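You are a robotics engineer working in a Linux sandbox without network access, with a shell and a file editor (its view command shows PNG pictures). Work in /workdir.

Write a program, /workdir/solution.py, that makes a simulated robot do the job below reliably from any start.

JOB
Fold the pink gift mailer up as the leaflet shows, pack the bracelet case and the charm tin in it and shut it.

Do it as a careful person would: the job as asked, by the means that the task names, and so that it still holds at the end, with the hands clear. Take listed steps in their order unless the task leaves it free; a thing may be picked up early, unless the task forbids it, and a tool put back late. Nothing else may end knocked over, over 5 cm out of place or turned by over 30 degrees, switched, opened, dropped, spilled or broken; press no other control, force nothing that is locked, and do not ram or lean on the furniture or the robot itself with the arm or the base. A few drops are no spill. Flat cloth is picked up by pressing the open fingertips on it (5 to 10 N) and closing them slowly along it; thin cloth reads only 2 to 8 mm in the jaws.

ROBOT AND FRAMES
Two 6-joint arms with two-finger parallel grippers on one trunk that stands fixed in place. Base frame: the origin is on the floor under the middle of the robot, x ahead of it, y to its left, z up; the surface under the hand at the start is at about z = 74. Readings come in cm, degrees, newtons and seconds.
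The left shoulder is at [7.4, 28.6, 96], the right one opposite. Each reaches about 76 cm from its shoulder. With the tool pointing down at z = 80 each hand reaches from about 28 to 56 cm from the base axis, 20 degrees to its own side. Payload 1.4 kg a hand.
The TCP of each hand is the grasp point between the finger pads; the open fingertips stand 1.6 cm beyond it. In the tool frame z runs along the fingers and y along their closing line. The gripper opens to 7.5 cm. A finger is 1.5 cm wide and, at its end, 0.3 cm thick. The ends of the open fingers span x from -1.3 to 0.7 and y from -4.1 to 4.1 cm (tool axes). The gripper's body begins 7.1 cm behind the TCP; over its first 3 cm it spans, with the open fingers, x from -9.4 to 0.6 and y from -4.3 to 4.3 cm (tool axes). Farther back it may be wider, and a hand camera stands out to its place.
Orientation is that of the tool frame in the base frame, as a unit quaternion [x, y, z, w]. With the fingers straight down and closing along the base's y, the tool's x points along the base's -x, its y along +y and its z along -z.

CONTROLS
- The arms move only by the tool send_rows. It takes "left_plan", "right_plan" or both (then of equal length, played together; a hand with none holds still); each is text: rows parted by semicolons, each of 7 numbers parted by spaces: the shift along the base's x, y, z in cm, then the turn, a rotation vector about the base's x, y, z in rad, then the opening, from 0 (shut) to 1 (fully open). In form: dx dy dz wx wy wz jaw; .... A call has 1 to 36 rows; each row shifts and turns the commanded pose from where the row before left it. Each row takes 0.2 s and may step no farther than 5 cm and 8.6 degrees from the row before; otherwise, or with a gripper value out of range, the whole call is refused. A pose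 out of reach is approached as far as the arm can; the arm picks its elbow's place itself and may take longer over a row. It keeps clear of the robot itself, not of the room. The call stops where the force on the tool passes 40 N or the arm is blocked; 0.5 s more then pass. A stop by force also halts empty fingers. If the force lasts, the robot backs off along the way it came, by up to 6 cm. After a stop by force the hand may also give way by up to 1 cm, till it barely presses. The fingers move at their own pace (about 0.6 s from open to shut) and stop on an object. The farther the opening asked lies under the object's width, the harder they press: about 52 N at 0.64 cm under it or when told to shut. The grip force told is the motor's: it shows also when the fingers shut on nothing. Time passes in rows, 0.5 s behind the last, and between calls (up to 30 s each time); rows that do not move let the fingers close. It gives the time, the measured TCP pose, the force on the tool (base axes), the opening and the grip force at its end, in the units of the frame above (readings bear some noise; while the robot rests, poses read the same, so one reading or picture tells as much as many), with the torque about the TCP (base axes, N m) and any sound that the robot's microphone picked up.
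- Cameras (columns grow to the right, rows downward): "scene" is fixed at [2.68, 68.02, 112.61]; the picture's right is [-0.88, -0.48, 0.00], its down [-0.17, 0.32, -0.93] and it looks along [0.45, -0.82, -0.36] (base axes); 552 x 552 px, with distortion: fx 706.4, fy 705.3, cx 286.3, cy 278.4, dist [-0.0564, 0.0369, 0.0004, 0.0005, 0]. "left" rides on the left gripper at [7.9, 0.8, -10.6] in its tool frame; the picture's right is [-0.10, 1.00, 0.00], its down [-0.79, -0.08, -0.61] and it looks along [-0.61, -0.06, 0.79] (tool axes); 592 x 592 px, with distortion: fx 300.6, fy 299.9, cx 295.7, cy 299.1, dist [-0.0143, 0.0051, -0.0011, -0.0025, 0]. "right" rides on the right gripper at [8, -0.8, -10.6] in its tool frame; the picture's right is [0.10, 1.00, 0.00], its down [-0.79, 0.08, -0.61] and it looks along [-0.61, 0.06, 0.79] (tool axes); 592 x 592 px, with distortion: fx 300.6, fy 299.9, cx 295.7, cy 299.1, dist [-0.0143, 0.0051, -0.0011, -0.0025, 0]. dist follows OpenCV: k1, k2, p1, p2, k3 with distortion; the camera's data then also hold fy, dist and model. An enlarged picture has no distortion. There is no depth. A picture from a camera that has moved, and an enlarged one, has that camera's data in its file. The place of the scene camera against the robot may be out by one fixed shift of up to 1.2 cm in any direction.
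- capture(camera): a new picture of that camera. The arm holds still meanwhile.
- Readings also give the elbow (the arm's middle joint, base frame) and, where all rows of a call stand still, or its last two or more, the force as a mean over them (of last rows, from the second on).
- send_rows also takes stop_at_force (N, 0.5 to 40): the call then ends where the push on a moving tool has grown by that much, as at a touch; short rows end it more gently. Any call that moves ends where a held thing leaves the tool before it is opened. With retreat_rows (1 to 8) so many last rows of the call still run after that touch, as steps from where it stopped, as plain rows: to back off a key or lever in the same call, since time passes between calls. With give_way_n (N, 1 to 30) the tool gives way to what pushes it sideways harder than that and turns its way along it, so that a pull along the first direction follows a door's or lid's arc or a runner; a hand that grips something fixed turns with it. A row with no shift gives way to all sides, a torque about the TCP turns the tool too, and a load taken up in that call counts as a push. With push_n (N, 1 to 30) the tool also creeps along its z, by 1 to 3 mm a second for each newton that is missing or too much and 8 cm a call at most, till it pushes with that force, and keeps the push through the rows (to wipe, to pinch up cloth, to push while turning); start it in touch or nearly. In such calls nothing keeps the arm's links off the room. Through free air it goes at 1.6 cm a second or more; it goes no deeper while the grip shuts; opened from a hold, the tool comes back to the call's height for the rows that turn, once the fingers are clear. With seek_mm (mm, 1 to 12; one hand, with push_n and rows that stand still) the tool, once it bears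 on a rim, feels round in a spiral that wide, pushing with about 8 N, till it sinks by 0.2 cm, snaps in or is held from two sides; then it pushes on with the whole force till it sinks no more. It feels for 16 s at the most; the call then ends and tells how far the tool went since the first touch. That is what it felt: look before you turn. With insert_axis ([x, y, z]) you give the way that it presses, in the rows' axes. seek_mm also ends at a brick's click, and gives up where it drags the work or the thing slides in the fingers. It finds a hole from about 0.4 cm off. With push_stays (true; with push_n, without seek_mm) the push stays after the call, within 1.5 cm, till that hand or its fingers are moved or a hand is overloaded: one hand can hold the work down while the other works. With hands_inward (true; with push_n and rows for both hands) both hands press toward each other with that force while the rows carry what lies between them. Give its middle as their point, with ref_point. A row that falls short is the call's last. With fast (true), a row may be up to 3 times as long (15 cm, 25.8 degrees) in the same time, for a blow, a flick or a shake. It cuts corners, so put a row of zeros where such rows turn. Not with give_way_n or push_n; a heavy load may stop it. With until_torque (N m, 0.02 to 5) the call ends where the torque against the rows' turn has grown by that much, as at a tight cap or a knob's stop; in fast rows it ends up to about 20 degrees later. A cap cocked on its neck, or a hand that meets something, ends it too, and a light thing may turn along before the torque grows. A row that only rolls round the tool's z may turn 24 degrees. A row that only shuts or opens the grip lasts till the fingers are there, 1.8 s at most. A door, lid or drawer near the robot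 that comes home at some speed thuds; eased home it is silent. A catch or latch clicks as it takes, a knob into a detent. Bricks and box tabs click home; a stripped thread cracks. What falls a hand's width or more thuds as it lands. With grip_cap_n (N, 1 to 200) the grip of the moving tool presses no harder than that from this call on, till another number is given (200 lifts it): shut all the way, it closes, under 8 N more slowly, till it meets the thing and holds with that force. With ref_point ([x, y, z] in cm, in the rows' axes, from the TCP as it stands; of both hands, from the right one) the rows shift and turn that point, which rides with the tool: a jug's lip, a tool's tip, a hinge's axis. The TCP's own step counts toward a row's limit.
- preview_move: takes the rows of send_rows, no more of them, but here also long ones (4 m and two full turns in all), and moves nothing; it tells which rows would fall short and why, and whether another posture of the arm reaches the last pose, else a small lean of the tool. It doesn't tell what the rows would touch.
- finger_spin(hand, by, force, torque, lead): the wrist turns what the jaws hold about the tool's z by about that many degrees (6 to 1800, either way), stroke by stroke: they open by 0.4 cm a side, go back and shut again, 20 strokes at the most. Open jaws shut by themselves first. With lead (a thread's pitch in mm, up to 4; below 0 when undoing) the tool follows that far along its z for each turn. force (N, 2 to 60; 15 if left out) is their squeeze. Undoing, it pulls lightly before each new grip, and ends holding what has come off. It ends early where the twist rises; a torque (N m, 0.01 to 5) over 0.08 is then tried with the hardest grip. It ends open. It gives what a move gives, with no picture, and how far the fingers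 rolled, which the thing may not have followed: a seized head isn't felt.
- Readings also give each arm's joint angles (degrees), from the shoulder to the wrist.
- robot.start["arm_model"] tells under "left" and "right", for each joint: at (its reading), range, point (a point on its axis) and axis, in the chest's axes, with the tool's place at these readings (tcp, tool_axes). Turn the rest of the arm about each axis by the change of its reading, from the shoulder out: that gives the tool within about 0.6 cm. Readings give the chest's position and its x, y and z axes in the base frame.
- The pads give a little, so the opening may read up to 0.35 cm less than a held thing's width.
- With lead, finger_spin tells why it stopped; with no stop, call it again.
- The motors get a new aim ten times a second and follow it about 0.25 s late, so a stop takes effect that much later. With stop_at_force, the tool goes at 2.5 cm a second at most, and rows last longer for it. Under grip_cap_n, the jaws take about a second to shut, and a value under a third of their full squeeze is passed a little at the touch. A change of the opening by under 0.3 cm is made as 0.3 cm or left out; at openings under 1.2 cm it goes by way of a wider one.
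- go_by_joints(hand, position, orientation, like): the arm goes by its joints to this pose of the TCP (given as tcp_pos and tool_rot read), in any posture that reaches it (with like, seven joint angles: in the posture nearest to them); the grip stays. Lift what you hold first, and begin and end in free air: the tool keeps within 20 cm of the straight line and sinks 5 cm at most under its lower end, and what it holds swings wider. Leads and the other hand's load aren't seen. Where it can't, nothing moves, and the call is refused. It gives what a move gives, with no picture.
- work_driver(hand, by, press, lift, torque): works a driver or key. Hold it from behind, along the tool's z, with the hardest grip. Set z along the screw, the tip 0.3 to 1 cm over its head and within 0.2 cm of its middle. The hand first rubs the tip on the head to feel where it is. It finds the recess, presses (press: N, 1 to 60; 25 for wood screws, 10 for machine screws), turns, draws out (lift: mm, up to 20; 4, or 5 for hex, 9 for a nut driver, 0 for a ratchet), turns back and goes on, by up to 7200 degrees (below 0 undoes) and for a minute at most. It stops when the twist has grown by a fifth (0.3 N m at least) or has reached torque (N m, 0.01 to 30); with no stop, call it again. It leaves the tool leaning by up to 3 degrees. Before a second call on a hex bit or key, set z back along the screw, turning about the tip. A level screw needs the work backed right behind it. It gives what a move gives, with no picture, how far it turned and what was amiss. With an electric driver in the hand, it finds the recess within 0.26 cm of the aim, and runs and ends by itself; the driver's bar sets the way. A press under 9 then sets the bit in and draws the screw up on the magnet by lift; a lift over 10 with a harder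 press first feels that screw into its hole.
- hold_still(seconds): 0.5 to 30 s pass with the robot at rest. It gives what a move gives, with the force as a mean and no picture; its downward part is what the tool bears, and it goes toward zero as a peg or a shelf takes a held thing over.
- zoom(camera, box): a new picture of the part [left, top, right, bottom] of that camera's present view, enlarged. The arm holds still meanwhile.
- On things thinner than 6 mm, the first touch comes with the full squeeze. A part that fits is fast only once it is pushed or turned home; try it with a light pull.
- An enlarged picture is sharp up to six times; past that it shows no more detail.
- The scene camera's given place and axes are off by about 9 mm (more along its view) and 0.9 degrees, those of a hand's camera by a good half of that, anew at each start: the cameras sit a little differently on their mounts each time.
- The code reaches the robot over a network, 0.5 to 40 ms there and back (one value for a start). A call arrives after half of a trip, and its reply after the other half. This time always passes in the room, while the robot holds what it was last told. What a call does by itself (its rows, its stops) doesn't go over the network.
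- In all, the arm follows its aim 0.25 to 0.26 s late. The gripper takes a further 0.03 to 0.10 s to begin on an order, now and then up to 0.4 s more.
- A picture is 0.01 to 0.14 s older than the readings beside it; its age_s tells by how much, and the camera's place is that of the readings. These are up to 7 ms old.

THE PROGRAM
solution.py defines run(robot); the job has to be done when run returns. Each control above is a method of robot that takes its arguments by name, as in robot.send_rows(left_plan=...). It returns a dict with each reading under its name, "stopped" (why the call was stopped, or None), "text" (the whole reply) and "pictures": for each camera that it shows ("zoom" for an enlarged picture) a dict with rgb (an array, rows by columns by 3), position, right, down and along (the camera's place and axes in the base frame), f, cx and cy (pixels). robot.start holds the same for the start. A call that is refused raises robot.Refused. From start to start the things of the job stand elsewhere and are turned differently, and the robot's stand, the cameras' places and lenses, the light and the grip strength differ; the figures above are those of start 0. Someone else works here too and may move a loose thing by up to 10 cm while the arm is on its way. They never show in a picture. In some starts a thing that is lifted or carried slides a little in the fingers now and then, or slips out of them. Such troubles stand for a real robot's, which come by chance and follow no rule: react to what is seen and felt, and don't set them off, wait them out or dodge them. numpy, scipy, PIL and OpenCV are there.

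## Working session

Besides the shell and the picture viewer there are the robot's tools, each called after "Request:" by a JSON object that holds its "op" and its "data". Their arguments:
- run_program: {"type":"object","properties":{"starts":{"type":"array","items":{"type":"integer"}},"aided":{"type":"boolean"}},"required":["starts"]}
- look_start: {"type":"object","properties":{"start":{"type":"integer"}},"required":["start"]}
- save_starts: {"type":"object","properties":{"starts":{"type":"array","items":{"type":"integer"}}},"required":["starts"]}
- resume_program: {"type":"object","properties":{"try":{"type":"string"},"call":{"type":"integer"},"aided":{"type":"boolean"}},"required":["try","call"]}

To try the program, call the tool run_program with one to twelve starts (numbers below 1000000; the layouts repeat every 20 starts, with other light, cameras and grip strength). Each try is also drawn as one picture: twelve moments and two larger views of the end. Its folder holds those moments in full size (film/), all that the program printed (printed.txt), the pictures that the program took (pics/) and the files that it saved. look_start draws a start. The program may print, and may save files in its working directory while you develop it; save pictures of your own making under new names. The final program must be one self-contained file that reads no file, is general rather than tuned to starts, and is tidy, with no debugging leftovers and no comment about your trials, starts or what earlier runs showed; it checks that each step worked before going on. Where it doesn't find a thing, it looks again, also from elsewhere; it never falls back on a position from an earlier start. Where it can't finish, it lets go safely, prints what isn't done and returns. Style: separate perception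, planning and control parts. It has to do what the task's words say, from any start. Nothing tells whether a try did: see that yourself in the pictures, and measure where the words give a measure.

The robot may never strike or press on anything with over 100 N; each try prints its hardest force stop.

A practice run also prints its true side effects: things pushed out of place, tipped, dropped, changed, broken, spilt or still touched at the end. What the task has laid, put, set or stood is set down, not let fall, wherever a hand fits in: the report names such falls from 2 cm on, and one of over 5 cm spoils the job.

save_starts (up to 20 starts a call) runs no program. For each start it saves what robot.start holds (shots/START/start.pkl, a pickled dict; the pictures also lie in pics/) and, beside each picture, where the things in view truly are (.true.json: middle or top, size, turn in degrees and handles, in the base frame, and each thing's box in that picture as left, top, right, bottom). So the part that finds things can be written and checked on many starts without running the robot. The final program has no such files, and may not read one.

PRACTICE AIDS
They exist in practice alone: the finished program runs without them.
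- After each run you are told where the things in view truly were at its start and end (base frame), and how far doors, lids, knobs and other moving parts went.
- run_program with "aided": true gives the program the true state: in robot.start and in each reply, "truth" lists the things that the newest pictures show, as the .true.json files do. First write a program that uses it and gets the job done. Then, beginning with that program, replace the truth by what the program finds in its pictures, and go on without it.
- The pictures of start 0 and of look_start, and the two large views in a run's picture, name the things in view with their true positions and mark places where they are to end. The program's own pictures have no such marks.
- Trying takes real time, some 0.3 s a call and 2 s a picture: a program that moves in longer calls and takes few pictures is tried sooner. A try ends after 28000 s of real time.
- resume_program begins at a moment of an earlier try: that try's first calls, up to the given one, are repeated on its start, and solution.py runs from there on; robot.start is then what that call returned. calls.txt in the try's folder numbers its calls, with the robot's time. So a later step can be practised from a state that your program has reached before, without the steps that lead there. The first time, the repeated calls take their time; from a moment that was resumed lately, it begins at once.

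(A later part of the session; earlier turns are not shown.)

```bash
cd /workdir; cat src/a_head.py src/b_geometry.py
```

```text
"""Fold a roll-end gift mailer with two arms, pack two things in it and shut it.

Parts: geometry (mailer and arm models), perception (one estimate of the arms'
errors and the mailer's state, fed by pictures), control (moves in true
coordinates) and planning (the folding steps).  Units: cm and degrees.
"""
import re
from collections import Counter
from contextlib import contextmanager, suppress
from functools import cached_property

import cv2
import numpy as np
from scipy.ndimage import grey_dilation, grey_opening, map_coordinates
from scipy.spatial.transform import Rotation

HANDS = ("left", "right")
TABLE = 74.0
EX, EY, EZ = np.eye(3)


class Trouble(Exception):
    """A step cannot be carried out or did not work."""


# =============================================================================
# Geometry
# =============================================================================

def vec(*values):
    return np.array(values, float)


def unit(v):
    return v / (np.linalg.norm(v, axis=-1, keepdims=True) + 1e-12)


def turn(axis, degrees):
    """Rotation matrix about a unit axis."""
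    return cv2.Rodrigues(np.asarray(axis, float) * np.radians(degrees))[0]


def turn_vector(rotation):
    """Rotation vector of a matrix, in radians."""
    return Rotation.from_matrix(rotation).as_rotvec()


def sin(degrees):
    return np.sin(np.radians(degrees))


def cos(degrees):
    return np.cos(np.radians(degrees))


def wrap(degrees, period=360.0):
    return (degrees + period / 2) % period - period / 2


def frame(rotation=None, position=(0, 0, 0)):
    out = np.eye(4)
    if rotation is not None:
        out[:3, :3] = rotation
    out[:3, 3] = position
    return out


def small_frame(shift, degrees, about=np.zeros(3)):
    """A shift and a turn (rotation vector in degrees) about a point."""
    rotation = turn(degrees, 1.0)
    return frame(rotation, about + shift - rotation @ about)


def invert(pose):
    return frame(pose[:3, :3].T, -pose[:3, :3].T @ pose[:3, 3])


def carry(pose, points):
    return np.asarray(points, float) @ pose[:3, :3].T + pose[:3, 3]


def square_up(matrix):
    u, _, vt = np.linalg.svd(matrix)
    return u @ vt


# ---- The mailer --------------------------------------------------------------
# Mailer axes: origin in the middle of the floor panel's thickness, x toward the
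# far side wall, y toward the front wall, z up.  Outlines are those of the flat blank.

CARD = 0.3
SIDE_X, END_Y, WALL, EAR_Y = 8.65, 7.65, 5.72, 7.33
ROLL_Y, INNER_Y, INNER_END = 13.35, 14.02, 19.49
LID_Y, FLAP_Y, FLAP_END, WING_X = -13.37, -27.67, -32.45, 8.2


def both_halves(half):
    return half + [(-x, y) for x, y in reversed(half)]


class Panel:
    def __init__(self, parent, pivot, axis, outline, holes=()):
        self.parent = parent
        self.pivot = vec(*pivot, 0)
        self.axis = np.asarray(axis, float)
        points = np.array(outline, np.float32)
        self.outline = points if cv2.contourArea(points, True) > 0 else points[::-1].copy()
        self.holes = [np.array(h, np.float32) for h in holes]


def make_panels():
    slot = [(3.05, 6.73), (3.05, 7.16), (6.65, 7.16), (6.65, 6.73)]
    panels = {
        "floor": Panel(None, (0, 0), EX, both_halves([(SIDE_X, -END_Y), (SIDE_X, END_Y)]),
                       [slot, [(-x, y) for x, y in reversed(slot)]]),
        "front": Panel("floor", (0, END_Y), EX, both_halves([(8.75, END_Y), (8.75, ROLL_Y)])),
        "roll": Panel("front", (0, ROLL_Y), EX, both_halves([(8.45, ROLL_Y), (8.45, INNER_Y)])),
        "inner": Panel("roll", (0, INNER_Y), EX, both_halves(
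            [(8.45, INNER_Y), (8.2, INNER_END), (6.55, INNER_END), (6.45, 19.79),
             (3.15, 19.79), (3.05, INNER_END)])),
        "back": Panel("floor", (0, -END_Y), -EX, both_halves([(SIDE_X, LID_Y), (SIDE_X, -END_Y)])),
        "lid": Panel("back", (0, LID_Y), -EX, both_halves([(WING_X, FLAP_Y), (WING_X, LID_Y)])),
        "flap": Panel("lid", (0, FLAP_Y), -EX, both_halves([(6.57, FLAP_END), (7.68, FLAP_Y)])),
    }
    ear = [(8.97, EAR_Y), (14.2, EAR_Y), (14.2, 11.3), (13.1, 13.25), (8.97, 13.25)]
    wing = [(WING_X, -26.93), (13.1, -24.97), (13.1, -19.25), (12.2, -17.45), (11.2, -15.95),
            (10.2, -14.8), (9.2, -14.12), (WING_X, -13.9)]
    for name, s in (("far", 1), ("near", -1)):
        side = [(SIDE_X, -EAR_Y), (14.38, -EAR_Y), (14.38, EAR_Y), (SIDE_X, EAR_Y)]
        panels[name + " side"] = Panel("floor", (s * SIDE_X, 0), -s * EY, [(s * x, y) for x, y in side])
        for end, e in (("front", 1), ("back", -1)):
            panels[f"{name} {end} ear"] = Panel(name + " side", (0, e * EAR_Y), e * EX,
                                                [(s * x, e * y) for x, y in ear])
        panels[name + " wing"] = Panel("lid", (s * WING_X, 0), -s * EY, [(s * x, y) for x, y in wing])
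    return panels


PANELS = make_panels()
HINGES = [name for name in PANELS if name != "floor"]
SIDES = {1: "far", -1: "near"}
TRAY = ("front", "roll", "inner", "far side", "near side", "far front ear", "near front ear")
EARS = [name for name in HINGES if name.endswith("ear")]
COVER = ("back", "lid", "flap", "far wing", "near wing")


def hinge_chain(name):
    """The hinges between the floor and a panel."""
    return [] if name == "floor" else hinge_chain(PANELS[name].parent) + [name]


def panel_frames(floor, angles):
    """For each panel, the pose that takes flat-blank points to their folded place."""
    frames = {"floor": floor}
    for name in HINGES:
        panel = PANELS[name]
        frames[name] = frames[panel.parent] @ small_frame(0.0, panel.axis * angles[name], panel.pivot)
    return frames


# ---- The arms ----------------------------------------------------------------

JOINTS = [0, 1, 3, 4, 5, 6]
FINGERS_DOWN = np.diag([-1.0, 1.0, -1.0])
TIP = vec(0.15, 0, 1.6)
GRIPPER = np.array([(x, y, z) for x, z in ((-9.4, -7.1), (0.6, -7.1)) for y in (-4.3, 4.3)] + [(9, 0, -11.5)])
GIRTHS = vec(0.6, 0.6, 0.6, 0.6, 3.0, 0.4, 0.4, 5.0, 5.5, 5.0)      # about those points, the fingertips, forearm and wrist
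LEVER = 15.0        # the length, in cm, that counts as much as a turn of one radian


def pose_error(goal, pose):
    return np.r_[goal[:3, 3] - pose[:3, 3], LEVER * turn_vector(goal[:3, :3] @ pose[:3, :3].T)]


class Arm:
    """Kinematics of one arm as its motors read it."""

    def __init__(self, model, chest):
        self.rest = np.array(model["at"], float)[JOINTS]
        self.limits = np.array(model["range"], float)[JOINTS]
        self.points = np.array(model["point"], float)[JOINTS] + chest
        self.axes = unit(np.array(model["axis"], float)[JOINTS])
        self.tool = frame(square_up(np.array(model["tool_axes"]).T), np.array(model["tcp"]) + chest)

    def chain(self, joints):
        """The tool's pose, and a point on and the direction of each joint's axis."""
        pose, points, axes = np.eye(4), [], []
        for point, axis, change in zip(self.points, self.axes, joints - self.rest):
            points.append(carry(pose, point))
            axes.append(pose[:3, :3] @ axis)
            pose = pose @ small_frame(0.0, axis * change, point)
        return pose @ self.tool, np.array(points), np.array(axes)

    def allowed(self, joints):
        return np.clip(joints, self.limits[:, 0] + 1.5, self.limits[:, 1] - 1.5)

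    def solve(self, goal, seed, offsets=0.0):
        """The joint angles that bring the tool to a pose, or as near to it as their ranges allow."""
        joints = self.allowed(seed)
        for _ in range(40):
            pose, points, axes = self.chain(joints + offsets)
            miss = pose_error(goal, pose)
            if np.linalg.norm(miss) < 0.01:
                break
            jacobian = np.vstack([np.cross(axes, pose[:3, 3] - points).T, LEVER * axes.T])
            for _ in range(3):
                step = np.degrees(jacobian.T @ np.linalg.solve(jacobian @ jacobian.T + 0.5 * np.eye(6), miss))
                stuck = (self.allowed(joints + step) == joints) & jacobian.any(0)
                if not stuck.any():
                    break
                jacobian[:, stuck] = 0
            joints, before = self.allowed(joints + step * min(1.0, 25 / (np.abs(step).max() + 1e-9))), joints
            if np.abs(joints - before).max() < 0.002:
                break
        return joints

    def gravity(self, joints):
        """Rough torque of the links' weight on each joint, N m."""
        pose, points, axes = self.chain(joints)
        centres = [(points[1] + points[2]) / 2, (points[2] + points[3]) / 2, points[4],
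                   0.7 * points[5] + 0.3 * pose[:3, 3]]
        torque = np.zeros(6)
        for centre, mass, last in zip(centres, (1.5, 1.0, 0.7, 0.9), (2, 3, 4, 6)):
            torque[:last] += (np.cross(centre - points[:last], -0.0981 * mass * EZ) * axes[:last]).sum(1)
        return torque
```

```bash
cd /workdir; cat src/d_control.py
```

```text
# =============================================================================
# Control
# =============================================================================

JAW = 7.5
UNREACHED = 20.0
SERVO_GIVE = 1 / vec(5.2, 5.2, 5.2, 0.35, 0.35, 0.35)    # degrees per N m


class Station:
    """A place on a hand's way: the true pose, the opening, and the force exerted at the tool point ref."""

    def __init__(self, pose, jaw=None, push=(0, 0, 0), ref=TIP):
        self.pose, self.jaw, self.push, self.ref = pose, jaw, np.asarray(push, float), np.asarray(ref, float)

    @property
    def point(self):
        return carry(self.pose, self.ref)

    def shifted(self, shift):
        return Station(frame(None, shift) @ self.pose, self.jaw, self.push, self.ref)

    def toward(self, other, share):
        rotation = turn(np.degrees(turn_vector(other.pose[:3, :3] @ self.pose[:3, :3].T)), share) @ self.pose[:3, :3]
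        ref = (1 - share) * self.ref + share * other.ref
        point = (1 - share) * self.point + share * other.point
        return Station(frame(rotation, point - rotation @ ref), (1 - share) * self.jaw + share * other.jaw,
                       (1 - share) * self.push + share * other.push, ref)


class Control:
    """Moves the hands to true poses, by way of the estimate of the arms' errors."""

    def __init__(self, robot):
        self.robot = robot
        self.reading = robot.start
        chest = np.array(robot.start["chest position"], float)
        self.arms = {h: Arm(robot.start["arm_model"][h], chest) for h in HANDS}
        self.estimate = Estimate(self.arms)
        self.sent, self.aimed, self.station = {}, {}, {}
        self.clicks = self.overloads = 0
        self.adrift = set()
        self.room = None
        for hand in HANDS:
            self.rebase(hand, min(JAW, round(self.opening(hand), 1)))

    # ---- readings

    def read_pose(self, hand):
        return frame(Rotation.from_quat(self.reading[hand + "_tool_rot"]).as_matrix(),
                     self.reading[hand + "_tcp_pos"])

    def joints(self, hand):
        return np.array(self.reading[hand + "_joint angles"], float)[JOINTS]

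    def opening(self, hand):
        return self.reading[hand + "_grip_width"]

    def force(self, hand):
        return np.array(self.reading.get(hand + "_mean force", self.reading[hand + "_force"]), float)

    def pose(self, hand):
        """Where the tool truly is."""
        return self.estimate.correction(hand, self.joints(hand)) @ self.read_pose(hand)

    def count_clicks(self):
        self.clicks += " ".join(re.findall(r"heard:.*", self.reading["text"])).count("click")

    def picture(self, hand, box=None):
        if box is None:
            data = self.robot.capture(camera=hand)["pictures"][hand]
        else:
            data = self.robot.zoom(camera=hand, box=list(box))["pictures"]["zoom"]
        return Picture(data, hand, self.joints(hand), self.read_pose(hand), self.opening(hand))

    # ---- from stations to rows

    def rebase(self, hand, jaw):
        """Takes the place where the hand stands as the place where it is told to be."""
        self.sent[hand], self.aimed[hand] = self.read_pose(hand), self.joints(hand)
        self.station[hand] = Station(self.pose(hand), jaw)

    def anchor(self, hand):
        """In free air: tells the arm outright to be where it is, so that later rows start from a known pose."""
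        pose, joints, reading = self.read_pose(hand), self.joints(hand), self.reading
        with suppress(self.robot.Refused):
            self.reading = self.robot.go_by_joints(hand=hand, position=reading[hand + "_tcp_pos"],
                                                   orientation=reading[hand + "_tool_rot"], like=reading[hand + "_joint angles"])
            self.sent[hand], self.aimed[hand] = pose, joints
            self.station[hand] = Station(self.pose(hand), self.station[hand].jaw)
            self.adrift.discard(hand)

    def joints_for(self, hand, station, seed):
        """The joint aims that bring the tool to a station with its force, and the miss."""
        arm = self.arms[hand]
        for _ in range(3):
            offsets, shoulder = self.estimate.arm_errors(hand, seed)
            goal = invert(shoulder) @ station.pose
            seed, before = arm.solve(goal, seed, offsets), seed
            if np.abs(seed - before).max() < 4:
                break
        pose, points, axes = arm.chain(seed + offsets)
        torque = np.cross(axes, carry(pose, station.ref) - points) @ station.push / 100
        give = torque * (SERVO_GIVE + self.estimate.sag(hand))
        joints = arm.allowed(seed + give)
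        return joints, np.linalg.norm(pose_error(goal, arm.chain(joints - give + offsets)[0]))

    def lacks(self, hand, joints, jaw, margin=0.3):
        """How much room the hand and its wrist lack in a posture: from the trunk, and from the stands."""
        pose, arm, _ = self.arms[hand].chain(joints)
        half = (JAW if jaw is None else jaw) / 2 + 0.3
        gripper = carry(pose, np.vstack([GRIPPER, TIP + half * EY, TIP - half * EY]))
        behind = np.r_[np.where(gripper[:, 2] < 91, 18.8, 15.5) - gripper[:, 0], 17 - arm[3:, 0], 0].max()
        if self.room is None:
            return behind, 0
        balls = carry(self.estimate.correction(hand, joints), np.vstack([gripper, 0.3 * arm[2] + 0.7 * arm[3], arm[3:5]]))
        return behind, max(self.room.overlap(balls, GIRTHS) + margin, 0)

    def crowding(self, hand, station):
        """How much room a hand lacks at a station; a great deal where it cannot get at all."""
        joints, miss = self.joints_for(hand, station, self.arms[hand].rest)
        behind, ahead = self.lacks(hand, joints, station.jaw)
        return UNREACHED + miss + behind if miss > 0.1 or behind > 0 else ahead

    def rows(self, hand, stations, step, exact=True):
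        """Stations and joint aims, row by row, along straight lines."""
        out, last, joints = [], self.station[hand], self.aimed[hand]
        for station in stations:
            station = Station(station.pose, last.jaw if station.jaw is None else station.jaw, station.push, station.ref)
            way = np.linalg.norm(carry(last.pose, station.ref) - station.point)
            angle = np.degrees(np.linalg.norm(turn_vector(station.pose[:3, :3] @ last.pose[:3, :3].T)))
            push = np.linalg.norm(station.push - last.push)
            count = int(np.ceil(max(way / step, angle / min(7.0, 2 + 3 * step), push / 8, 1e-6)))
            for k in range(1, count + 1):
                between = last.toward(station, k / count)
                joints, miss = self.joints_for(hand, between, joints)
                if exact and miss > (0.4 if k == count else 1.2):
                    raise Trouble(f"the {hand} hand cannot reach along its path")
                out.append((between, joints))
            last = station
        return out

    def send(self, rows, **options):
        """Sends rows, each a station and joint aims for one or both hands; returns why they were cut short."""
        plans = {hand: [] for hand in rows[0]}
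        for row in rows:
            for hand, (station, joints) in row.items():
                pose, last = self.arms[hand].chain(joints)[0], self.sent[hand]
                numbers = [*(pose[:3, 3] - last[:3, 3]), *turn_vector(pose[:3, :3] @ last[:3, :3].T),
                           np.clip(station.jaw / JAW, 0, 1)]
                plans[hand].append(" ".join(f"{v:.5f}" for v in numbers))
                self.station[hand], self.aimed[hand], self.sent[hand] = station, joints, pose
        self.reading = self.robot.send_rows(**{hand + "_plan": "; ".join(plan) for hand, plan in plans.items()},
                                            **options)
        self.count_clicks()
        return self.reading["stopped"] or next((k for k in self.reading if "out of reach" in k), None)

    def split(self, rows):
        """The same rows, with more put between those that lie too far apart."""
        out, last = [], dict(self.aimed)
        for row in rows:
            count = 1
            for hand, (_, joints) in row.items():
                step = invert(self.arms[hand].chain(last[hand])[0]) @ self.arms[hand].chain(joints)[0]
                count = max(count, np.linalg.norm(step[:3, 3]) / 4.4, np.degrees(np.linalg.norm(turn_vector(step[:3, :3]))) / 7.6)
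            for share in np.linspace(0, 1, int(np.ceil(count)) + 1)[1:]:
                out.append({hand: (station, last[hand] + share * (joints - last[hand]))
                            for hand, (station, joints) in row.items()})
            last.update({hand: joints for hand, (_, joints) in row.items()})
        return out

    def start_afresh(self, fault):
        """After a stop, the arms are told to be where they stand."""
        for hand in HANDS:
            self.rebase(hand, self.station[hand].jaw)
        self.adrift.update(HANDS)
        self.overloads += "force" in fault

    def play(self, paths, **options):
        """Plays paths for one or both hands, and goes on where card only slipped from between the fingers."""
        length = max(len(path) for path in paths.values())
        rows = self.split([{hand: path[min(k, len(path) - 1)] for hand, path in paths.items()} for k in range(length)])
        slips = 0
        while rows:
            fault = self.send(rows[:36], **options)
            if not fault:
                rows = rows[36:]
                continue
            self.start_afresh(fault)
            slips += 1
            if "left the tool" not in fault or slips > 6:
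                raise Trouble(f"a move was cut short: {fault}")
            stopped_in = re.search(r"row (\d+)", fault)
            done = min(int(stopped_in.group(1)) if stopped_in else 36, len(rows), 36) - 1
            rows = self.split(rows[done:])

    def move(self, hand, *stations, step=3.0, rest=0, exact=True, **options):
        path = self.rows(hand, stations, step, exact)
        self.play({hand: path + path[-1:] * rest}, **options)

    def settle(self, hand, station, tries=3, within=0.15):
        """Shifts the aim till the tool has caught up with a station that it trails."""
        shift = np.zeros(3)
        for _ in range(tries):
            miss = station.point - carry(self.pose(hand), station.ref)
            if np.linalg.norm(miss) < within:
                break
            shift += np.clip(0.8 * miss, -1, 1)
            self.move(hand, station.shifted(shift), step=1.0)

    def move_both(self, step=3.0, **stations):
        """Moves both hands so that they pass their stations together."""
        for pair in zip(*stations.values()):
            self.play({hand: self.rows(hand, [station], step) for hand, station in zip(stations, pair)})

    def steered(self, hand, joints, most):
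        """A posture, shifted by at most so far to where the hand has room."""
        arm, shift = self.arms[hand], 0.0
        pose = arm.chain(joints)[0]
        for _ in range(4):
            behind, ahead = self.lacks(hand, joints, None, margin=2.5)
            if behind == ahead == 0:
                break
            shift = np.clip(shift + (behind or -ahead), -most, most)
            joints = arm.solve(frame(None, shift * EX) @ pose, joints)
        return joints

    def swing(self, **stations):
        """Takes hands through free air by their joints, steering clear of the trunk and the stands."""
        paths = {}
        for hand, station in stations.items():
            if hand in self.adrift or np.linalg.norm((self.read_pose(hand) - self.sent[hand])[:3, 3]) > 2.5:
                self.anchor(hand)
            start = self.aimed[hand]
            goal, miss = self.joints_for(hand, station, self.arms[hand].rest)
            if miss > 0.3:
                raise Trouble(f"the {hand} hand cannot reach its place")
            station = Station(station.pose, self.station[hand].jaw if station.jaw is None else station.jaw, ref=station.ref)
            count = int(np.ceil(max((np.abs(goal - start) / (3, 3, 4, 5, 5, 5)).max(), 1)))
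            paths[hand] = [(station, self.steered(hand, start + (goal - start) * k / count, 1.5 * min(k, count - k)))
                           for k in range(1, count + 1)]
        self.play(paths)

    def grip(self, hand, jaw, rows=5, **options):
        now = self.station[hand]
        self.play({hand: [(Station(now.pose, jaw, now.push, now.ref), self.aimed[hand])] * rows}, **options)

    def wait(self, seconds):
        self.reading = self.robot.hold_still(seconds=seconds)
        self.count_clicks()
        if fault := self.reading["stopped"]:
            self.start_afresh(fault)
            raise Trouble(f"a wait was cut short: {fault}")

    def feel_down(self, hand, station, start):
        """Lowers the tool, from so far over a station, till it touches; returns how far over it the tool then is."""
        for lift in np.arange(start, -2.0, -0.3):
            self.move(hand, station.shifted(lift * EZ), step=1.0)
            if self.force(hand)[2] > 9:
                return carry(self.pose(hand), station.ref)[2] - station.point[2]
        raise Trouble(f"the {hand} hand finds nothing to press on")

    def bear_down(self, hand, station, start=0.5):
        """Sets the tool down by feel and presses with a station's push; returns how far that lifts the aim."""
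        lift = self.feel_down(hand, Station(station.pose, station.jaw, ref=station.ref), start) + 0.2
        for _ in range(6):
            self.move(hand, station.shifted(lift * EZ), step=1.0, rest=1)
            excess = self.force(hand)[2] + station.push[2]
            if abs(excess) < 2.5:
                break
            lift += np.clip(0.035 * excess, -0.5, 0.5)
        return lift

    def press_along(self, hand, stations, lift, chunk=3, **options):
        """Follows stations that press down, keeping their push by feel; returns the last lift of the aim."""
        for first in range(0, len(stations), chunk):
            part = stations[first:first + chunk]
            self.move(hand, *[station.shifted(lift * EZ) for station in part], step=0.8, **options)
            lift += np.clip((self.force(hand)[2] + part[-1].push[2]) / 35, -0.3, 0.4)
        return lift
```

```bash
cd /workdir; cat src/e_planning.py
```

```text
# =============================================================================
# Planning
# =============================================================================

OWN = {"left": 1, "right": -1}
OTHER = {"left": "right", "right": "left"}
SETTING_TIME = 8.0
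SIGHT = vec(1.7, 0, 16.7)       # the tool point in the middle of the camera's clear view


def tool_pose(point, heading, lean=0.0, toward=0.0, ref=TIP):
    """The tool with its point ref at a place, turned by heading and leaning toward a bearing."""
    rotation = turn(vec(-sin(toward), cos(toward), 0), lean) @ turn(EZ, heading) @ FINGERS_DOWN
    return frame(rotation, np.asarray(point, float) - rotation @ ref)


def fingertip(side, gap):
    """The tool point at the end of one finger."""
    return TIP + (0, side * (gap / 2 + 0.12), 0)


def on_table(point, heading, lean=0.0, toward=0.0, jaw=None, push=(0, 0, 0), ref=TIP):
    """A station in the base's axes, with its height from the table."""
    return Station(tool_pose(np.add(point, (0, 0, TABLE)), heading, lean, toward, ref), jaw, push, ref)


def touches(station, points, margin=0.3):
    """Whether the hand at a station would meet any of these points."""
    x, y, z = carry(invert(station.pose), points).T
    depth, beside = TIP[2] - z + margin, np.abs(y) - station.jaw / 2
    fingers = ((depth > 0) & (x > -0.6 - 1.02 * depth - margin) & (x < 0.8 + margin)
               & (beside > -margin) & (beside < 0.35 + 0.35 * depth + margin) & (depth < 9))
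    body = (depth >= 9) & (depth < 26) & (x > -9.7) & (x < np.where(depth > 10.6, 11.3, 1)) & (np.abs(y) < 4.8)
    return (fingers | body).any()


class Crease:
    """The place where a panel that lies on the table is worked: on its hinge, facing out by a bearing."""

    def __init__(self, x, y, bearing, width):
        self.origin, self.bearing, self.width = vec(x, y, 0), bearing, width
        self.out = vec(cos(bearing), sin(bearing), 0)

    def point(self, out, up):
        return self.origin + out * self.out + up * EZ


class Mover:
    """Ways of the hands about the mailer, and looks at it."""

    def __init__(self, robot):
        self.control = Control(robot)
        self.estimate = self.control.estimate
        self.parked = {}
        self.mount_known = set()
        self.sightings = {}
        self.locked = False
        self.closed = False
        self.lost = False
        self.unsure = {}
        self.surveys = 0

    @property
    def pose(self):
        return self.estimate.mean[Estimate.POSE].copy()

    @property
    def room(self):
        return self.control.room

    def angle(self, hinge):
        return self.estimate.angles[hinge]

    def at(self, point, heading, lean=0.0, toward=0.0, jaw=None, push=(0, 0, 0), ref=TIP, mailer=None):
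        """A station in the mailer's axes, with its height from the table."""
        x, y, yaw = self.pose if mailer is None else mailer
        base = frame(turn(EZ, yaw), (x, y, TABLE))
        return Station(base @ tool_pose(point, heading, lean, toward, ref), jaw, base[:3, :3] @ vec(*push), ref)

    def folded(self, panel, **angles):
        """A panel's pose in the mailer's axes, with some hinges at other angles."""
        return panel_frames(frame(None, EZ * CARD / 2), {**self.estimate.angles, **angles})[panel]

    def travel_height(self):
        """A height at which the fingertips clear the mailer as it stands."""
        frames = self.estimate.frames()
        return 3.0 + max(carry(frames[name], np.c_[panel.outline, np.zeros(len(panel.outline))])[:, 2].max()
                         for name, panel in PANELS.items())

    def raised(self, hand, station, height):
        """A station lifted to a height, and leant if it is out of reach or too near the stands there."""
        point = vec(*station.point[:2], max(height, station.point[2]))
        axis = unit(np.cross(EZ, self.control.arms[hand].points[0] - point))
        rotations = [turn(axis, lean) @ station.pose[:3, :3] for lean in (0, 8, 16, 24, -8, -16)]
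        return min((Station(frame(rotation, point - rotation @ station.ref), station.jaw, ref=station.ref) for rotation in rotations),
                   key=lambda leant: self.control.crowding(hand, leant))

    def rise(self, hand, height=None):
        now, height = self.control.station[hand], height or self.travel_height()
        if carry(now.pose, TIP)[2] < height - 0.5:
            self.control.move(hand, self.raised(hand, now, height), exact=False)

    def come_over(self, hand, station, height=None):
        height = height or self.travel_height()
        self.rise(hand, height)
        self.control.swing(**{hand: self.raised(hand, station, height)})

    def park(self, *hands):
        """Takes hands out to their own sides."""
        away = [hand for hand in hands if self.control.station[hand] is not self.parked.get(hand)]
        for hand in away:
            self.rise(hand, self.travel_height() + 3)
        if away:
            self.control.swing(**{hand: on_table((29, OWN[hand] * 38, 18), -OWN[hand] * 20) for hand in away})
        self.parked.update({hand: self.control.station[hand] for hand in away})

    def hold_down(self, hand, x, y, heading, lean, toward, force=20):
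        def press(height, push=0):
            return self.at((x, y, height), heading, lean, toward, 0, (0, 0, -push))

        self.come_over(hand, press(2))
        self.control.move(hand, press(1.2))
        self.control.bear_down(hand, press(CARD, force))

    def let_go(self, hand, jaw=4):
        self.control.grip(hand, jaw, rows=3)
        self.rise(hand)

    def back_off(self):
        """Hand by hand, lets go of the card, draws back along the fingers and lifts them clear."""
        control = self.control
        for hand in HANDS:
            now = control.station[hand]
            with suppress(Trouble):
                if carry(now.pose, TIP)[2] < self.travel_height() - 0.5:
                    free = Station(now.pose, JAW * (control.opening(hand) > 0.12), ref=now.ref)
                    control.move(hand, free, rest=4, exact=False, grip_cap_n=200)
                    control.move(hand, free.shifted(-4 * now.pose[:3, 2]), step=1.5, exact=False)
            with suppress(Trouble):
                self.rise(hand)

    # ---- looking

    @contextmanager
    def checked(self, hand, y, changed=None, side=1):
        """Frames a piece of work: backs off if it goes wrong, and in any case looks at what came of it."""
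        try:
            yield
        except Trouble as trouble:
            print(f"Backing off: {trouble}.")
            self.back_off()
        self.look(hand, y, changed, side)

    def within_reach(self, hand, view):
        """A view, moved toward the middle of the hand's range for as far as it must be."""
        way = vec(36, OWN[hand] * 10, view.point[2] + 3) - view.point
        for share in np.linspace(0, 1, 9):
            moved = self.raised(hand, view.shifted(share * way), 0)
            if self.control.crowding(hand, moved) < 0.5:
                break
        return moved

    def standing(self, *hinges):
        """Where to look for those of some folded creases that may have been brushed."""
        return {hinge: (self.angle(hinge) - 32, min(self.angle(hinge) + 10, 102)) for hinge in hinges
                if self.angle(hinge) > 45 and not (self.locked and hinge in TRAY)}

    def picture_from(self, hand, station):
        self.control.swing(**{hand: station})
        if hand not in self.mount_known and self.estimate.see_fingertips(self.control.picture(hand, (170, 190, 430, 450))):
            self.mount_known.add(hand)
        return self.control.picture(hand)

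    def look(self, hand, y, changed=None, side=1, alone=True):
        """Looks down on the mailer at y from two sides and brings the estimate up to date."""
        s = OWN[hand]
        self.unsure.update(changed or {})
        if alone:
            self.rise(hand)
            self.park(OTHER[hand])
        for back in (0, 9):
            views = [self.at((0, y, 3 + back / 2), -s * 90, 14 + back, s * 90, JAW, ref=SIGHT),
                     self.at((2.5 * side - 1.5, y, 3 + back / 2), -s * 15, 10 + back, s * 150, JAW, ref=SIGHT)]
            self.rise(hand)
            pictures = [self.picture_from(hand, self.within_reach(hand, view)) for view in views]
            self.estimate.loosen(1.0, 3.0)
            for hinge in HINGES:
                free = self.angle(hinge) > 3 and not (self.locked and hinge in TRAY)
                self.estimate.slacken(hinge, 1.5 if free else 0.2)
            self.closed = self.angle("lid") > 70 and self.estimate.shows_shut(pictures)
            if self.closed or self.estimate.track(pictures, self.unsure):
                self.unsure, self.lost = {}, False
                return pictures
        raise Trouble("the mailer is not where it was seen")

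    def pictures_of_table(self):
        """Pictures of the whole table, from somewhat other places each time."""
        pictures, (dx, swerve) = [], ((0, 0), (-2, -25), (2, 25))[self.surveys % 3]
        self.surveys += 1
        for hand in HANDS:
            self.park(*HANDS)
            s = OWN[hand]
            for x, y, heading in ((40, 10, -20), (28, 6, -35), (38, 24, -90), (36, 52, -75)):
                views = [self.raised(hand, on_table((x + k * dx, s * y, 18), s * (heading + k * swerve), jaw=JAW), self.travel_height())
                         for k in (1, 0)]
                pictures.append(self.picture_from(hand, min(views, key=lambda view: self.control.crowding(hand, view))))
        self.park(*HANDS)
        return sorted(pictures, key=lambda picture: -(picture.contrast.colour > 0).sum())

    def note_things(self, pictures, things):
        """Keeps the best sighting of each thing; returns the things that were seen."""
        seen = []
        for thing in things:
            fit, place, yaw = max((thing.find(*view) for view in self.estimate.views(pictures)), key=lambda f: f[0])
            if fit > 0.78:
                self.sightings[thing] = (place, yaw)
                seen.append(thing)
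        return seen

    def survey(self):
        """Finds the blank, the free part of the table and the things to pack."""
        pictures = self.pictures_of_table()
        if not self.estimate.fit_pose(pictures):
            raise Trouble("the flat mailer is not to be seen")
        things = [(self.sightings[thing][0], thing.radius) for thing in self.note_things(pictures, THINGS)]
        self.control.room = Room(self.estimate.views(pictures), surface_points(self.estimate.frames(), 1.0), things)
        self.lost = False

    def find_mailer(self):
        """Looks all over the table for the mailer, and at every crease that may have given way."""
        pictures = self.pictures_of_table()
        for hinge, angle in self.estimate.angles.items():
            if angle > 3 and not (self.locked and hinge in TRAY):
                self.unsure.setdefault(hinge, (max(angle - 30, 0), angle + 14))
        self.estimate.loosen(10, 15)
        self.estimate.track(pictures, self.unsure)
        self.look("left", 0)
        self.look("right", -16)

    def calibrate(self):
        """Learns each arm's errors from close pictures of the blank, in postures like those of the work."""
        x = min(38, self.room.stands[np.abs(self.room.y) < 22].min() - 13)
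        self.estimate.loosen(1.0, 3.0)
        for hand in ("right", "left"):
            self.park(OTHER[hand])
            s = OWN[hand]
            for dx, y, z, heading, lean, toward in ((3, 16, 8, 0, 40, 90), (6, 12, 6, 10, 10, 170), (0, 2, 8, -95, 25, 90),
                                                    (7, 8, 6, -80, 5, 150), (-8, 8, 6, -85, 0, 0), (0, 8, 8, -60, 15, -90)):
                station = on_table((x + dx, s * y + self.pose[1] - 5, z), s * heading, lean, s * toward, JAW)
                if not self.control.crowding(hand, station):
                    self.estimate.fit_pose([self.picture_from(hand, station)])


class Folder(Mover):
    """The folds."""

    def lift_edge(self, hand, crease, heading):
        """Bends a flat panel up: one fingertip pins its parent while the other pad carries its edge."""
        control, width, span, force = self.control, crease.width, JAW - 0.85, max(26 - 2 * self.control.overloads, 22)
        inner = -np.sign(vec(-sin(heading), cos(heading), 0) @ crease.out)

        def pinch(roll, gap, press, jaw, height=0.0):
            return self.at(crease.point(width - span, CARD + height), heading, roll, crease.bearing + 180,
                           jaw, (0, 0, -press), fingertip(inner, gap))

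        def squeeze(roll, jaw, lift):
            above = roll + 4 * (control.opening(hand) < JAW - 0.5)
            path = [(above, control.station[hand].jaw)] * 2 + [(above, JAW)] * 2 + [(roll, JAW)] * 2 + [(roll, jaw)] * 4
            return control.press_along(hand, [pinch(r, span - 0.2, force, opening) for r, opening in path], lift, chunk=10)

        def edge(angle):
            return vec(held - width * (1 - cos(angle)) + 0.15 * sin(angle), width * sin(angle) - 0.15 * cos(angle) - 0.15)

        self.come_over(hand, pinch(2, JAW, 0, JAW))
        control.move(hand, pinch(2, JAW, 0, JAW, 1.4), grip_cap_n=13)
        lift = control.bear_down(hand, pinch(2, JAW, force, JAW), 0.8)
        for roll in np.arange(2, -4.5, -1.2):
            lift = squeeze(roll, span - 1.1, lift)
            if control.opening(hand) > span - 0.9:
                break
        for deeper in (1.8, 1.1):
            caught, roll = control.opening(hand), roll - deeper
            lift = squeeze(roll, width - 1, lift)
            if control.opening(hand) < caught + 0.15:
                break
        gap = held = control.opening(hand)
        offset, slant = edge(0) @ vec(sin(2.6), cos(2.6)), roll + 2.6
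        for angles in np.arange(4, 37, 4).reshape(3, 3):
            if control.opening(hand) < max(gap, width) - 0.6:
                break
            stations = []
            for angle in angles:
                gap = np.sqrt(edge(angle) @ edge(angle) - offset ** 2)
                roll = slant + np.degrees(np.arctan2(*edge(angle)[::-1]) - np.arctan2(offset, gap))
                stations.append(pinch(roll, gap, force, width - 1))
            lift = control.press_along(hand, stations, lift)
        else:
            control.wait(SETTING_TIME / 2)
        control.move(hand, pinch(roll, JAW, 8, JAW, lift / 2), pinch(min(roll, 12), JAW, 5, JAW),
                     pinch(np.clip(roll, 0, 10), JAW, 0, JAW, 3), step=0.8)

    def fold_over(self, hand, crease, heading, lean, toward, start, end, push):
        """Carries a lifted panel over, well past upright, and lets the crease set."""
        control, width = self.control, crease.width

        def finger(out, up, push=(0, 0)):
            return self.at(crease.point(out, up), heading, lean, toward, 0, push[0] * crease.out + push[1] * EZ)

        def on_edge(angle):
            return finger(width * cos(angle) + 0.45, low + max(width * sin(angle) - 0.95, 0), (angle / 30 - push, 2))

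        def on_face(angle, force=0):
            radius = width - np.interp(angle, (100, 150), (0.9, 1.5))
            return finger(radius * cos(angle), CARD / 2 + radius * sin(angle), (-force * sin(angle), force * cos(angle)))

        low = 0.5
        if start < 25:
            self.come_over(hand, finger(-2.5, 3))
            control.move(hand, finger(-2.5, 2), grip_cap_n=200)
            low = control.feel_down(hand, finger(-2.5, CARD), 0.9) + 0.05
            control.move(hand, finger(-2.5, 4.5), finger(width + 1.5, 4.5))
        else:
            self.come_over(hand, finger(width + 1.5, 3))
        control.move(hand, finger(width + 1.5, 2), grip_cap_n=200)
        control.move(hand, finger(width + 1.4, low), finger(width * cos(start) + 0.5, low),
                     *[on_edge(a) for a in np.arange(start, 66, 10)], step=0.6)
        control.move(hand, *[on_face(a, 3 + max(110 - a, 0) / 15) for a in [*range(80, end, 10), end]], step=1.5)
        control.settle(hand, on_face(end, 3))
        control.wait(SETTING_TIME)
        control.move(hand, *[on_face(a) for a in range(end - 10, int(0.6 * end) - 10, -10)], finger(3.5, width - 0.9), step=1.5)

    def grip_side(self, hand, side, y):
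        """Takes a standing side wall by its top edge and keeps it nearly upright."""
        def grip(angle, jaw):
            station = self.at((side * (SIDE_X + 3.0 / np.tan(np.radians(angle))), y, 4.0), -OWN[hand] * 90, 35,
                              OWN[hand] * 90, jaw)
            tilt = small_frame(0.0, self.estimate.floor[:3, 1] * side * 4, station.point)
            return Station(tilt @ station.pose, jaw)

        angle = self.estimate.angles[SIDES[side] + " side"]
        self.come_over(hand, grip(angle, 4))
        self.control.move(hand, grip(angle, 4), step=2, grip_cap_n=30)
        self.control.move(hand, grip(86, 0), rest=5)

    def sweep_ear(self, hand, side, end, start, stop):
        """Sweeps an ear in, well past square, and lets the crease set."""
        control = self.control
        hinge = vec(side * (SIDE_X + 0.15), end * EAR_Y, 2.5)

        def finger(angle, force=0.0, clear=0.7):
            along, normal = vec(-side * sin(angle), end * cos(angle), 0), vec(side * cos(angle), end * sin(angle), 0)
            radius = np.interp(angle, (90, 140), (4.8, 3.9))
            return self.at(hinge + radius * along + clear * normal, -end * 90, 38, end * 90, 0, -force * normal)

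        self.come_over(hand, finger(start, clear=2.6))
        control.move(hand, finger(start, clear=2.6))
        control.move(hand, *[finger(a, a / 70) for a in [*np.arange(start, stop, 15), stop]], step=1.0)
        control.settle(hand, finger(stop, stop / 70))
        control.wait(SETTING_TIME)
        control.move(hand, *[finger(a) for a in (120, 100, 80, 60)], step=1.5)

    def astride_front(self, z, jaw, push=0):
        """The left hand's fingers on either side of the front wall."""
        return self.at((0, 7.3, z), 0, jaw=jaw, push=(0, 0, -push))

    def roll_front(self):
        """Stands the front wall up and rolls its inner wall down over the ears; ends with both between the left fingers."""
        control = self.control

        def side_grip(x, z, jaw, push=0):
            return self.at((-x, -1.8, z), 90, 30, -90, jaw, (0, 0, -push))

        def finger(y, z, gap=0.0, which=-1):
            return self.at((0, y, z), 0, 48, 90, gap, ref=fingertip(which, gap))

        def on_inner(roll, inner, radius, lean):
            """One fingertip presses the inner wall while the other backs the front wall."""
            panel = self.folded("inner", front=90, roll=roll, inner=inner)
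            point = carry(panel, (0, INNER_Y + radius, -0.3))
            gap = np.clip((7.95 - point[1]) / cos(lean) + 0.6, 3 if roll + inner < 140 else 0, JAW)
            return self.at(point, 0, lean, 90, gap, 18 / (radius + 0.6) * panel[:3, 2], fingertip(-1, gap))

        flat = self.angle("front") < 25
        self.come_over("left", finger(21.5, 9))
        self.come_over("right", side_grip(9.3, 8, 4))
        control.move("right", side_grip(9.3, 1.6, 4), step=2, grip_cap_n=40)
        control.move("right", side_grip(SIDE_X, 1.3, 0), rest=5)
        control.move("right", side_grip(SIDE_X, 1.3, 0, 18))
        if flat:
            control.move("left", finger(21.5, 2), grip_cap_n=60)
            control.move("left", finger(20.5, 0.5), finger(18.8, 0.5), finger(18.0, 1.6), step=0.6)
            control.move("left", finger(15.4, 5.4), finger(12, 8.4), finger(8.6, 9.6, 3), step=0.8)
            for stage in ((12, 18, 3.2, 48), (28, 26, 3.2, 46), (40, 36, 3.1, 42)):
                control.move("left", on_inner(*stage), step=0.5)
        else:
            control.move("left", finger(20, 9, JAW, 1), finger(16, 2.4, JAW, 1), grip_cap_n=60)
            control.move("left", finger(8.2, 2.6, JAW, 1), step=0.8)
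        for stage in ((48, 44, 2.8, 38), (54, 56, 2.9, 32), (62, 68, 3.4, 26), (68, 78, 3.8, 16), (70, 92, 3.7, 7), (70, 102, 3.7, 3)):
            control.move("left", on_inner(*stage), step=0.5)
        control.move("left", self.astride_front(2.3, 1.4), rest=3, grip_cap_n=12)
        control.move("left", self.astride_front(1.8, 0.2), rest=6, step=0.6, grip_cap_n=20)
        control.move("right", side_grip(SIDE_X, 1.3, 3), rest=3)
        control.move("right", side_grip(SIDE_X, 9, 3))

    def press_tabs(self, clicks):
        """Presses the rolled wall home from the top, and works the inner wall to and fro till its tabs have clicked."""
        control = self.control

        def on_top(z, push=0):
            return self.at((-5.5, 7.9, z), -45, 45, -105, 0, (0, -0.2 * push, -push))

        control.swing(right=on_top(11).shifted(-6 * EY))
        control.move("right", on_top(8))
        control.move("right", on_top(6.5), step=0.5)
        for push, squeeze in ((14, 10), (21, 10), (27, 10), (27, 16), (29, 8), (29, 10), (30, 16), (30, 8), (30, 12)):
            control.move("right", on_top(6.2, push), step=0.5, rest=1)
            control.move("left", self.astride_front(2.0, 1.3), rest=4, grip_cap_n=60)
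            if control.clicks > clicks and push > 25:
                break
            control.move("left", self.astride_front(2.0, 0.2), rest=6, grip_cap_n=squeeze)
            control.move("left", self.astride_front(1.6, 0.2, 15), rest=2)
        while control.clicks > clicks and control.force("right")[2] < 27 and push < 42:
            push += 3
            control.move("right", on_top(6.2, push), step=0.5, rest=2)
        control.move("right", on_top(6.5), on_top(9), on_top(11).shifted(-8 * EY))

    def pinch_front(self):
        """The left hand holds the tray down by its front wall."""
        self.come_over("left", self.astride_front(8, 4))
        self.control.move("left", self.astride_front(3.8, 4), step=2, grip_cap_n=20)
        self.control.grip("left", 0)
        self.control.move("left", self.astride_front(3.8, 0, 5))

    def lid_point(self, panel, y, back, lid, flap=0.0, out=0.0):
        """A point on the middle line of a panel behind the floor, so far off its outer face (mailer axes)."""
        return carry(self.folded(panel, back=back, lid=lid, flap=flap), (0, y, -out))

    def lid_lies(self):
        """Whether the lid's end is too near the table for a finger to pass under it."""
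        return self.lid_point("lid", FLAP_Y, self.angle("back"), self.angle("lid"))[2] < 2.1

    def lift_lid(self):
        """Lifts the lid by its flap till it stays off the table."""
        control, flap = self.control, self.estimate.angles["flap"]

        def grip(back, jaw, depth=2.3):
            lid = min(back / 2, 8)
            lean = max(90 - flap - back - lid, -16)
            return self.at(self.lid_point("flap", FLAP_END + depth, back, lid, 90 - lean - back - lid), 0, lean, -90, jaw)

        self.come_over("right", grip(0, 3, -2))
        control.move("right", grip(0, 3, -2), grip(0, 3), step=1.5, grip_cap_n=30)
        control.grip("right", 0)
        control.move("right", *[grip(back, 0) for back in range(6, 43, 6)], step=1.5, exact=False)
        control.wait(4)
        control.move("right", *[grip(back, 0) for back in (36, 30, 24, 18)], step=1.5, exact=False)
        control.grip("right", 3, rows=3)
        control.move("right", grip(18, 3, -3))

    def behind_lid(self, back, lid, radius, lean=48):
        """The right fingertips on the lid's outer face, so far from its hinge."""
        return self.at(self.lid_point("lid", LID_Y - radius, back, lid, out=0.45), 0, lean, -90, 0)

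    def raise_back(self):
        """Takes the lid from below and pushes the back wall upright."""
        control, angles, lean = self.control, self.estimate.angles, 48
        along, under = vec(0, sin(lean), -cos(lean)), vec(0, -cos(lean), -sin(lean))

        def finger(point):
            return self.at(np.maximum(point, (0, -99, 1.3)), 0, lean, -90, 0)

        def under_end(rise):
            end = self.lid_point("lid", FLAP_Y, angles["back"] + 0.6 * rise, angles["lid"] + 0.4 * rise)
            return end + 2 * along + 0.65 * under

        rises = np.arange(0, 76 - angles["back"] - angles["lid"], 6)
        if len(rises):
            start = under_end(0) + (0, -0.5, -0.7)
            self.come_over("right", finger(start - 7 * EY))
            control.move("right", finger(start - 7 * EY + 2 * EZ), step=2)
            control.move("right", finger(start - 4 * EY), step=0.8)
            control.settle("right", finger(start - 4 * EY), tries=1, within=0.3)
            control.move("right", control.station["right"].shifted(4 * self.estimate.floor[:3, 1]), step=1)
            control.move("right", *[finger(under_end(rise)) for rise in rises], finger((0, -14, 14)), step=1.5)
        else:
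            self.come_over("right", finger((0, -17, 12)), TABLE + 14)
        for point in ((0, -11.4, 10), (0, -10, 5), (0, -8.2, 5)):
            control.move("right", finger(point), step=1.5)
        control.settle("right", finger((0, -8.2, 5)), tries=1)

    def close_lid(self):
        """With the back wall up: brings the lid over, tucks its flap in behind the front wall and presses it shut."""
        control = self.control

        def on_lid(angle, radius, lean=48, gap=0.0, force=None):
            force = 22 / radius if force is None else force
            return self.at(self.lid_point("lid", LID_Y - radius, 90, angle, out=0.2), 0, lean, -90, gap,
                           force * vec(0, cos(angle), -sin(angle)), fingertip(1, gap))

        def astride(angle, force):
            """One finger presses the lid while the other backs the back wall."""
            return on_lid(angle, np.interp(angle, (60, 75, 90), (6.5, 7.0, 7.3)), np.interp(angle, (60, 90), (38, 12)), JAW, force)

        def backstop(z, lean, gap):
            return self.at((0, 7.7, z), 0, lean, 90, gap, ref=fingertip(1, gap))

        def tip(y, z, push=0):
            return self.at((0, y, z), 0, 55, 90, 0, (0, -push, 0))

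        def on_flap(angle):
            return tip(*self.lid_point("flap", FLAP_Y - 3.8, 90, 58, angle, out=0.35)[1:], max(angle - 65, 0) / 14)

        control.move("right", self.behind_lid(78, 0, 0.0), self.behind_lid(80, 3, 6), on_lid(5, 7.5), on_lid(15, 7.5), step=1)
        control.move("left", backstop(3.8, 0, 1.2), rest=2)
        control.move("left", backstop(4.2, 0, 3), backstop(5.2, 15, 3), backstop(5.3, 55, 3), backstop(5.3, 55, 1.8), step=1)
        control.move("right", *[on_lid(angle, 7.5) for angle in (25, 35, 42, 52)], step=0.8)
        control.move("right", on_lid(54, 7.3, 24), on_lid(54, 7, 24, JAW), step=0.8, rest=3)
        control.move("right", on_lid(60, 6.5, 38, JAW), step=0.8)
        control.settle("right", on_lid(60, 6.5, 38, JAW))
        control.move("left", tip(12.5, 6.5), tip(14, 11), tip(12, 14.5), on_flap(35), step=2)
        control.move("left", *[on_flap(angle) for angle in (50, 60, 70, 80, 90, 100, 112)], step=0.8)
        control.move_both(step=0.8, left=[tip(5.5, 8.4, 3), tip(5.7, 7.3, 3), tip(6.3, 7.2, 3)],
                          right=[astride(angle, 5) for angle in (66, 72, 77)])
        control.move("left", tip(12, 8.5), step=1.5)
        for angle in (80, 84):
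            control.move("right", astride(angle, 8), step=0.6)
        control.wait(4)
        control.move("right", astride(80, 0), step=0.6)
        control.move("right", astride(80, 0).shifted((0, -1.5, 0)), astride(80, 0).shifted((0, -5, 8)), step=1.5)

    def press_lid(self):
        """Presses a lid that stands ajar down at its front."""
        def on_lid(z, push=0):
            return self.at((0, 3.5, z), 0, 10, 90, 0, (0, 0, -push))

        self.come_over("left", on_lid(12))
        self.control.move("left", on_lid(WALL + 0.2, 5), step=0.8)
        self.control.wait(SETTING_TIME / 2)
```

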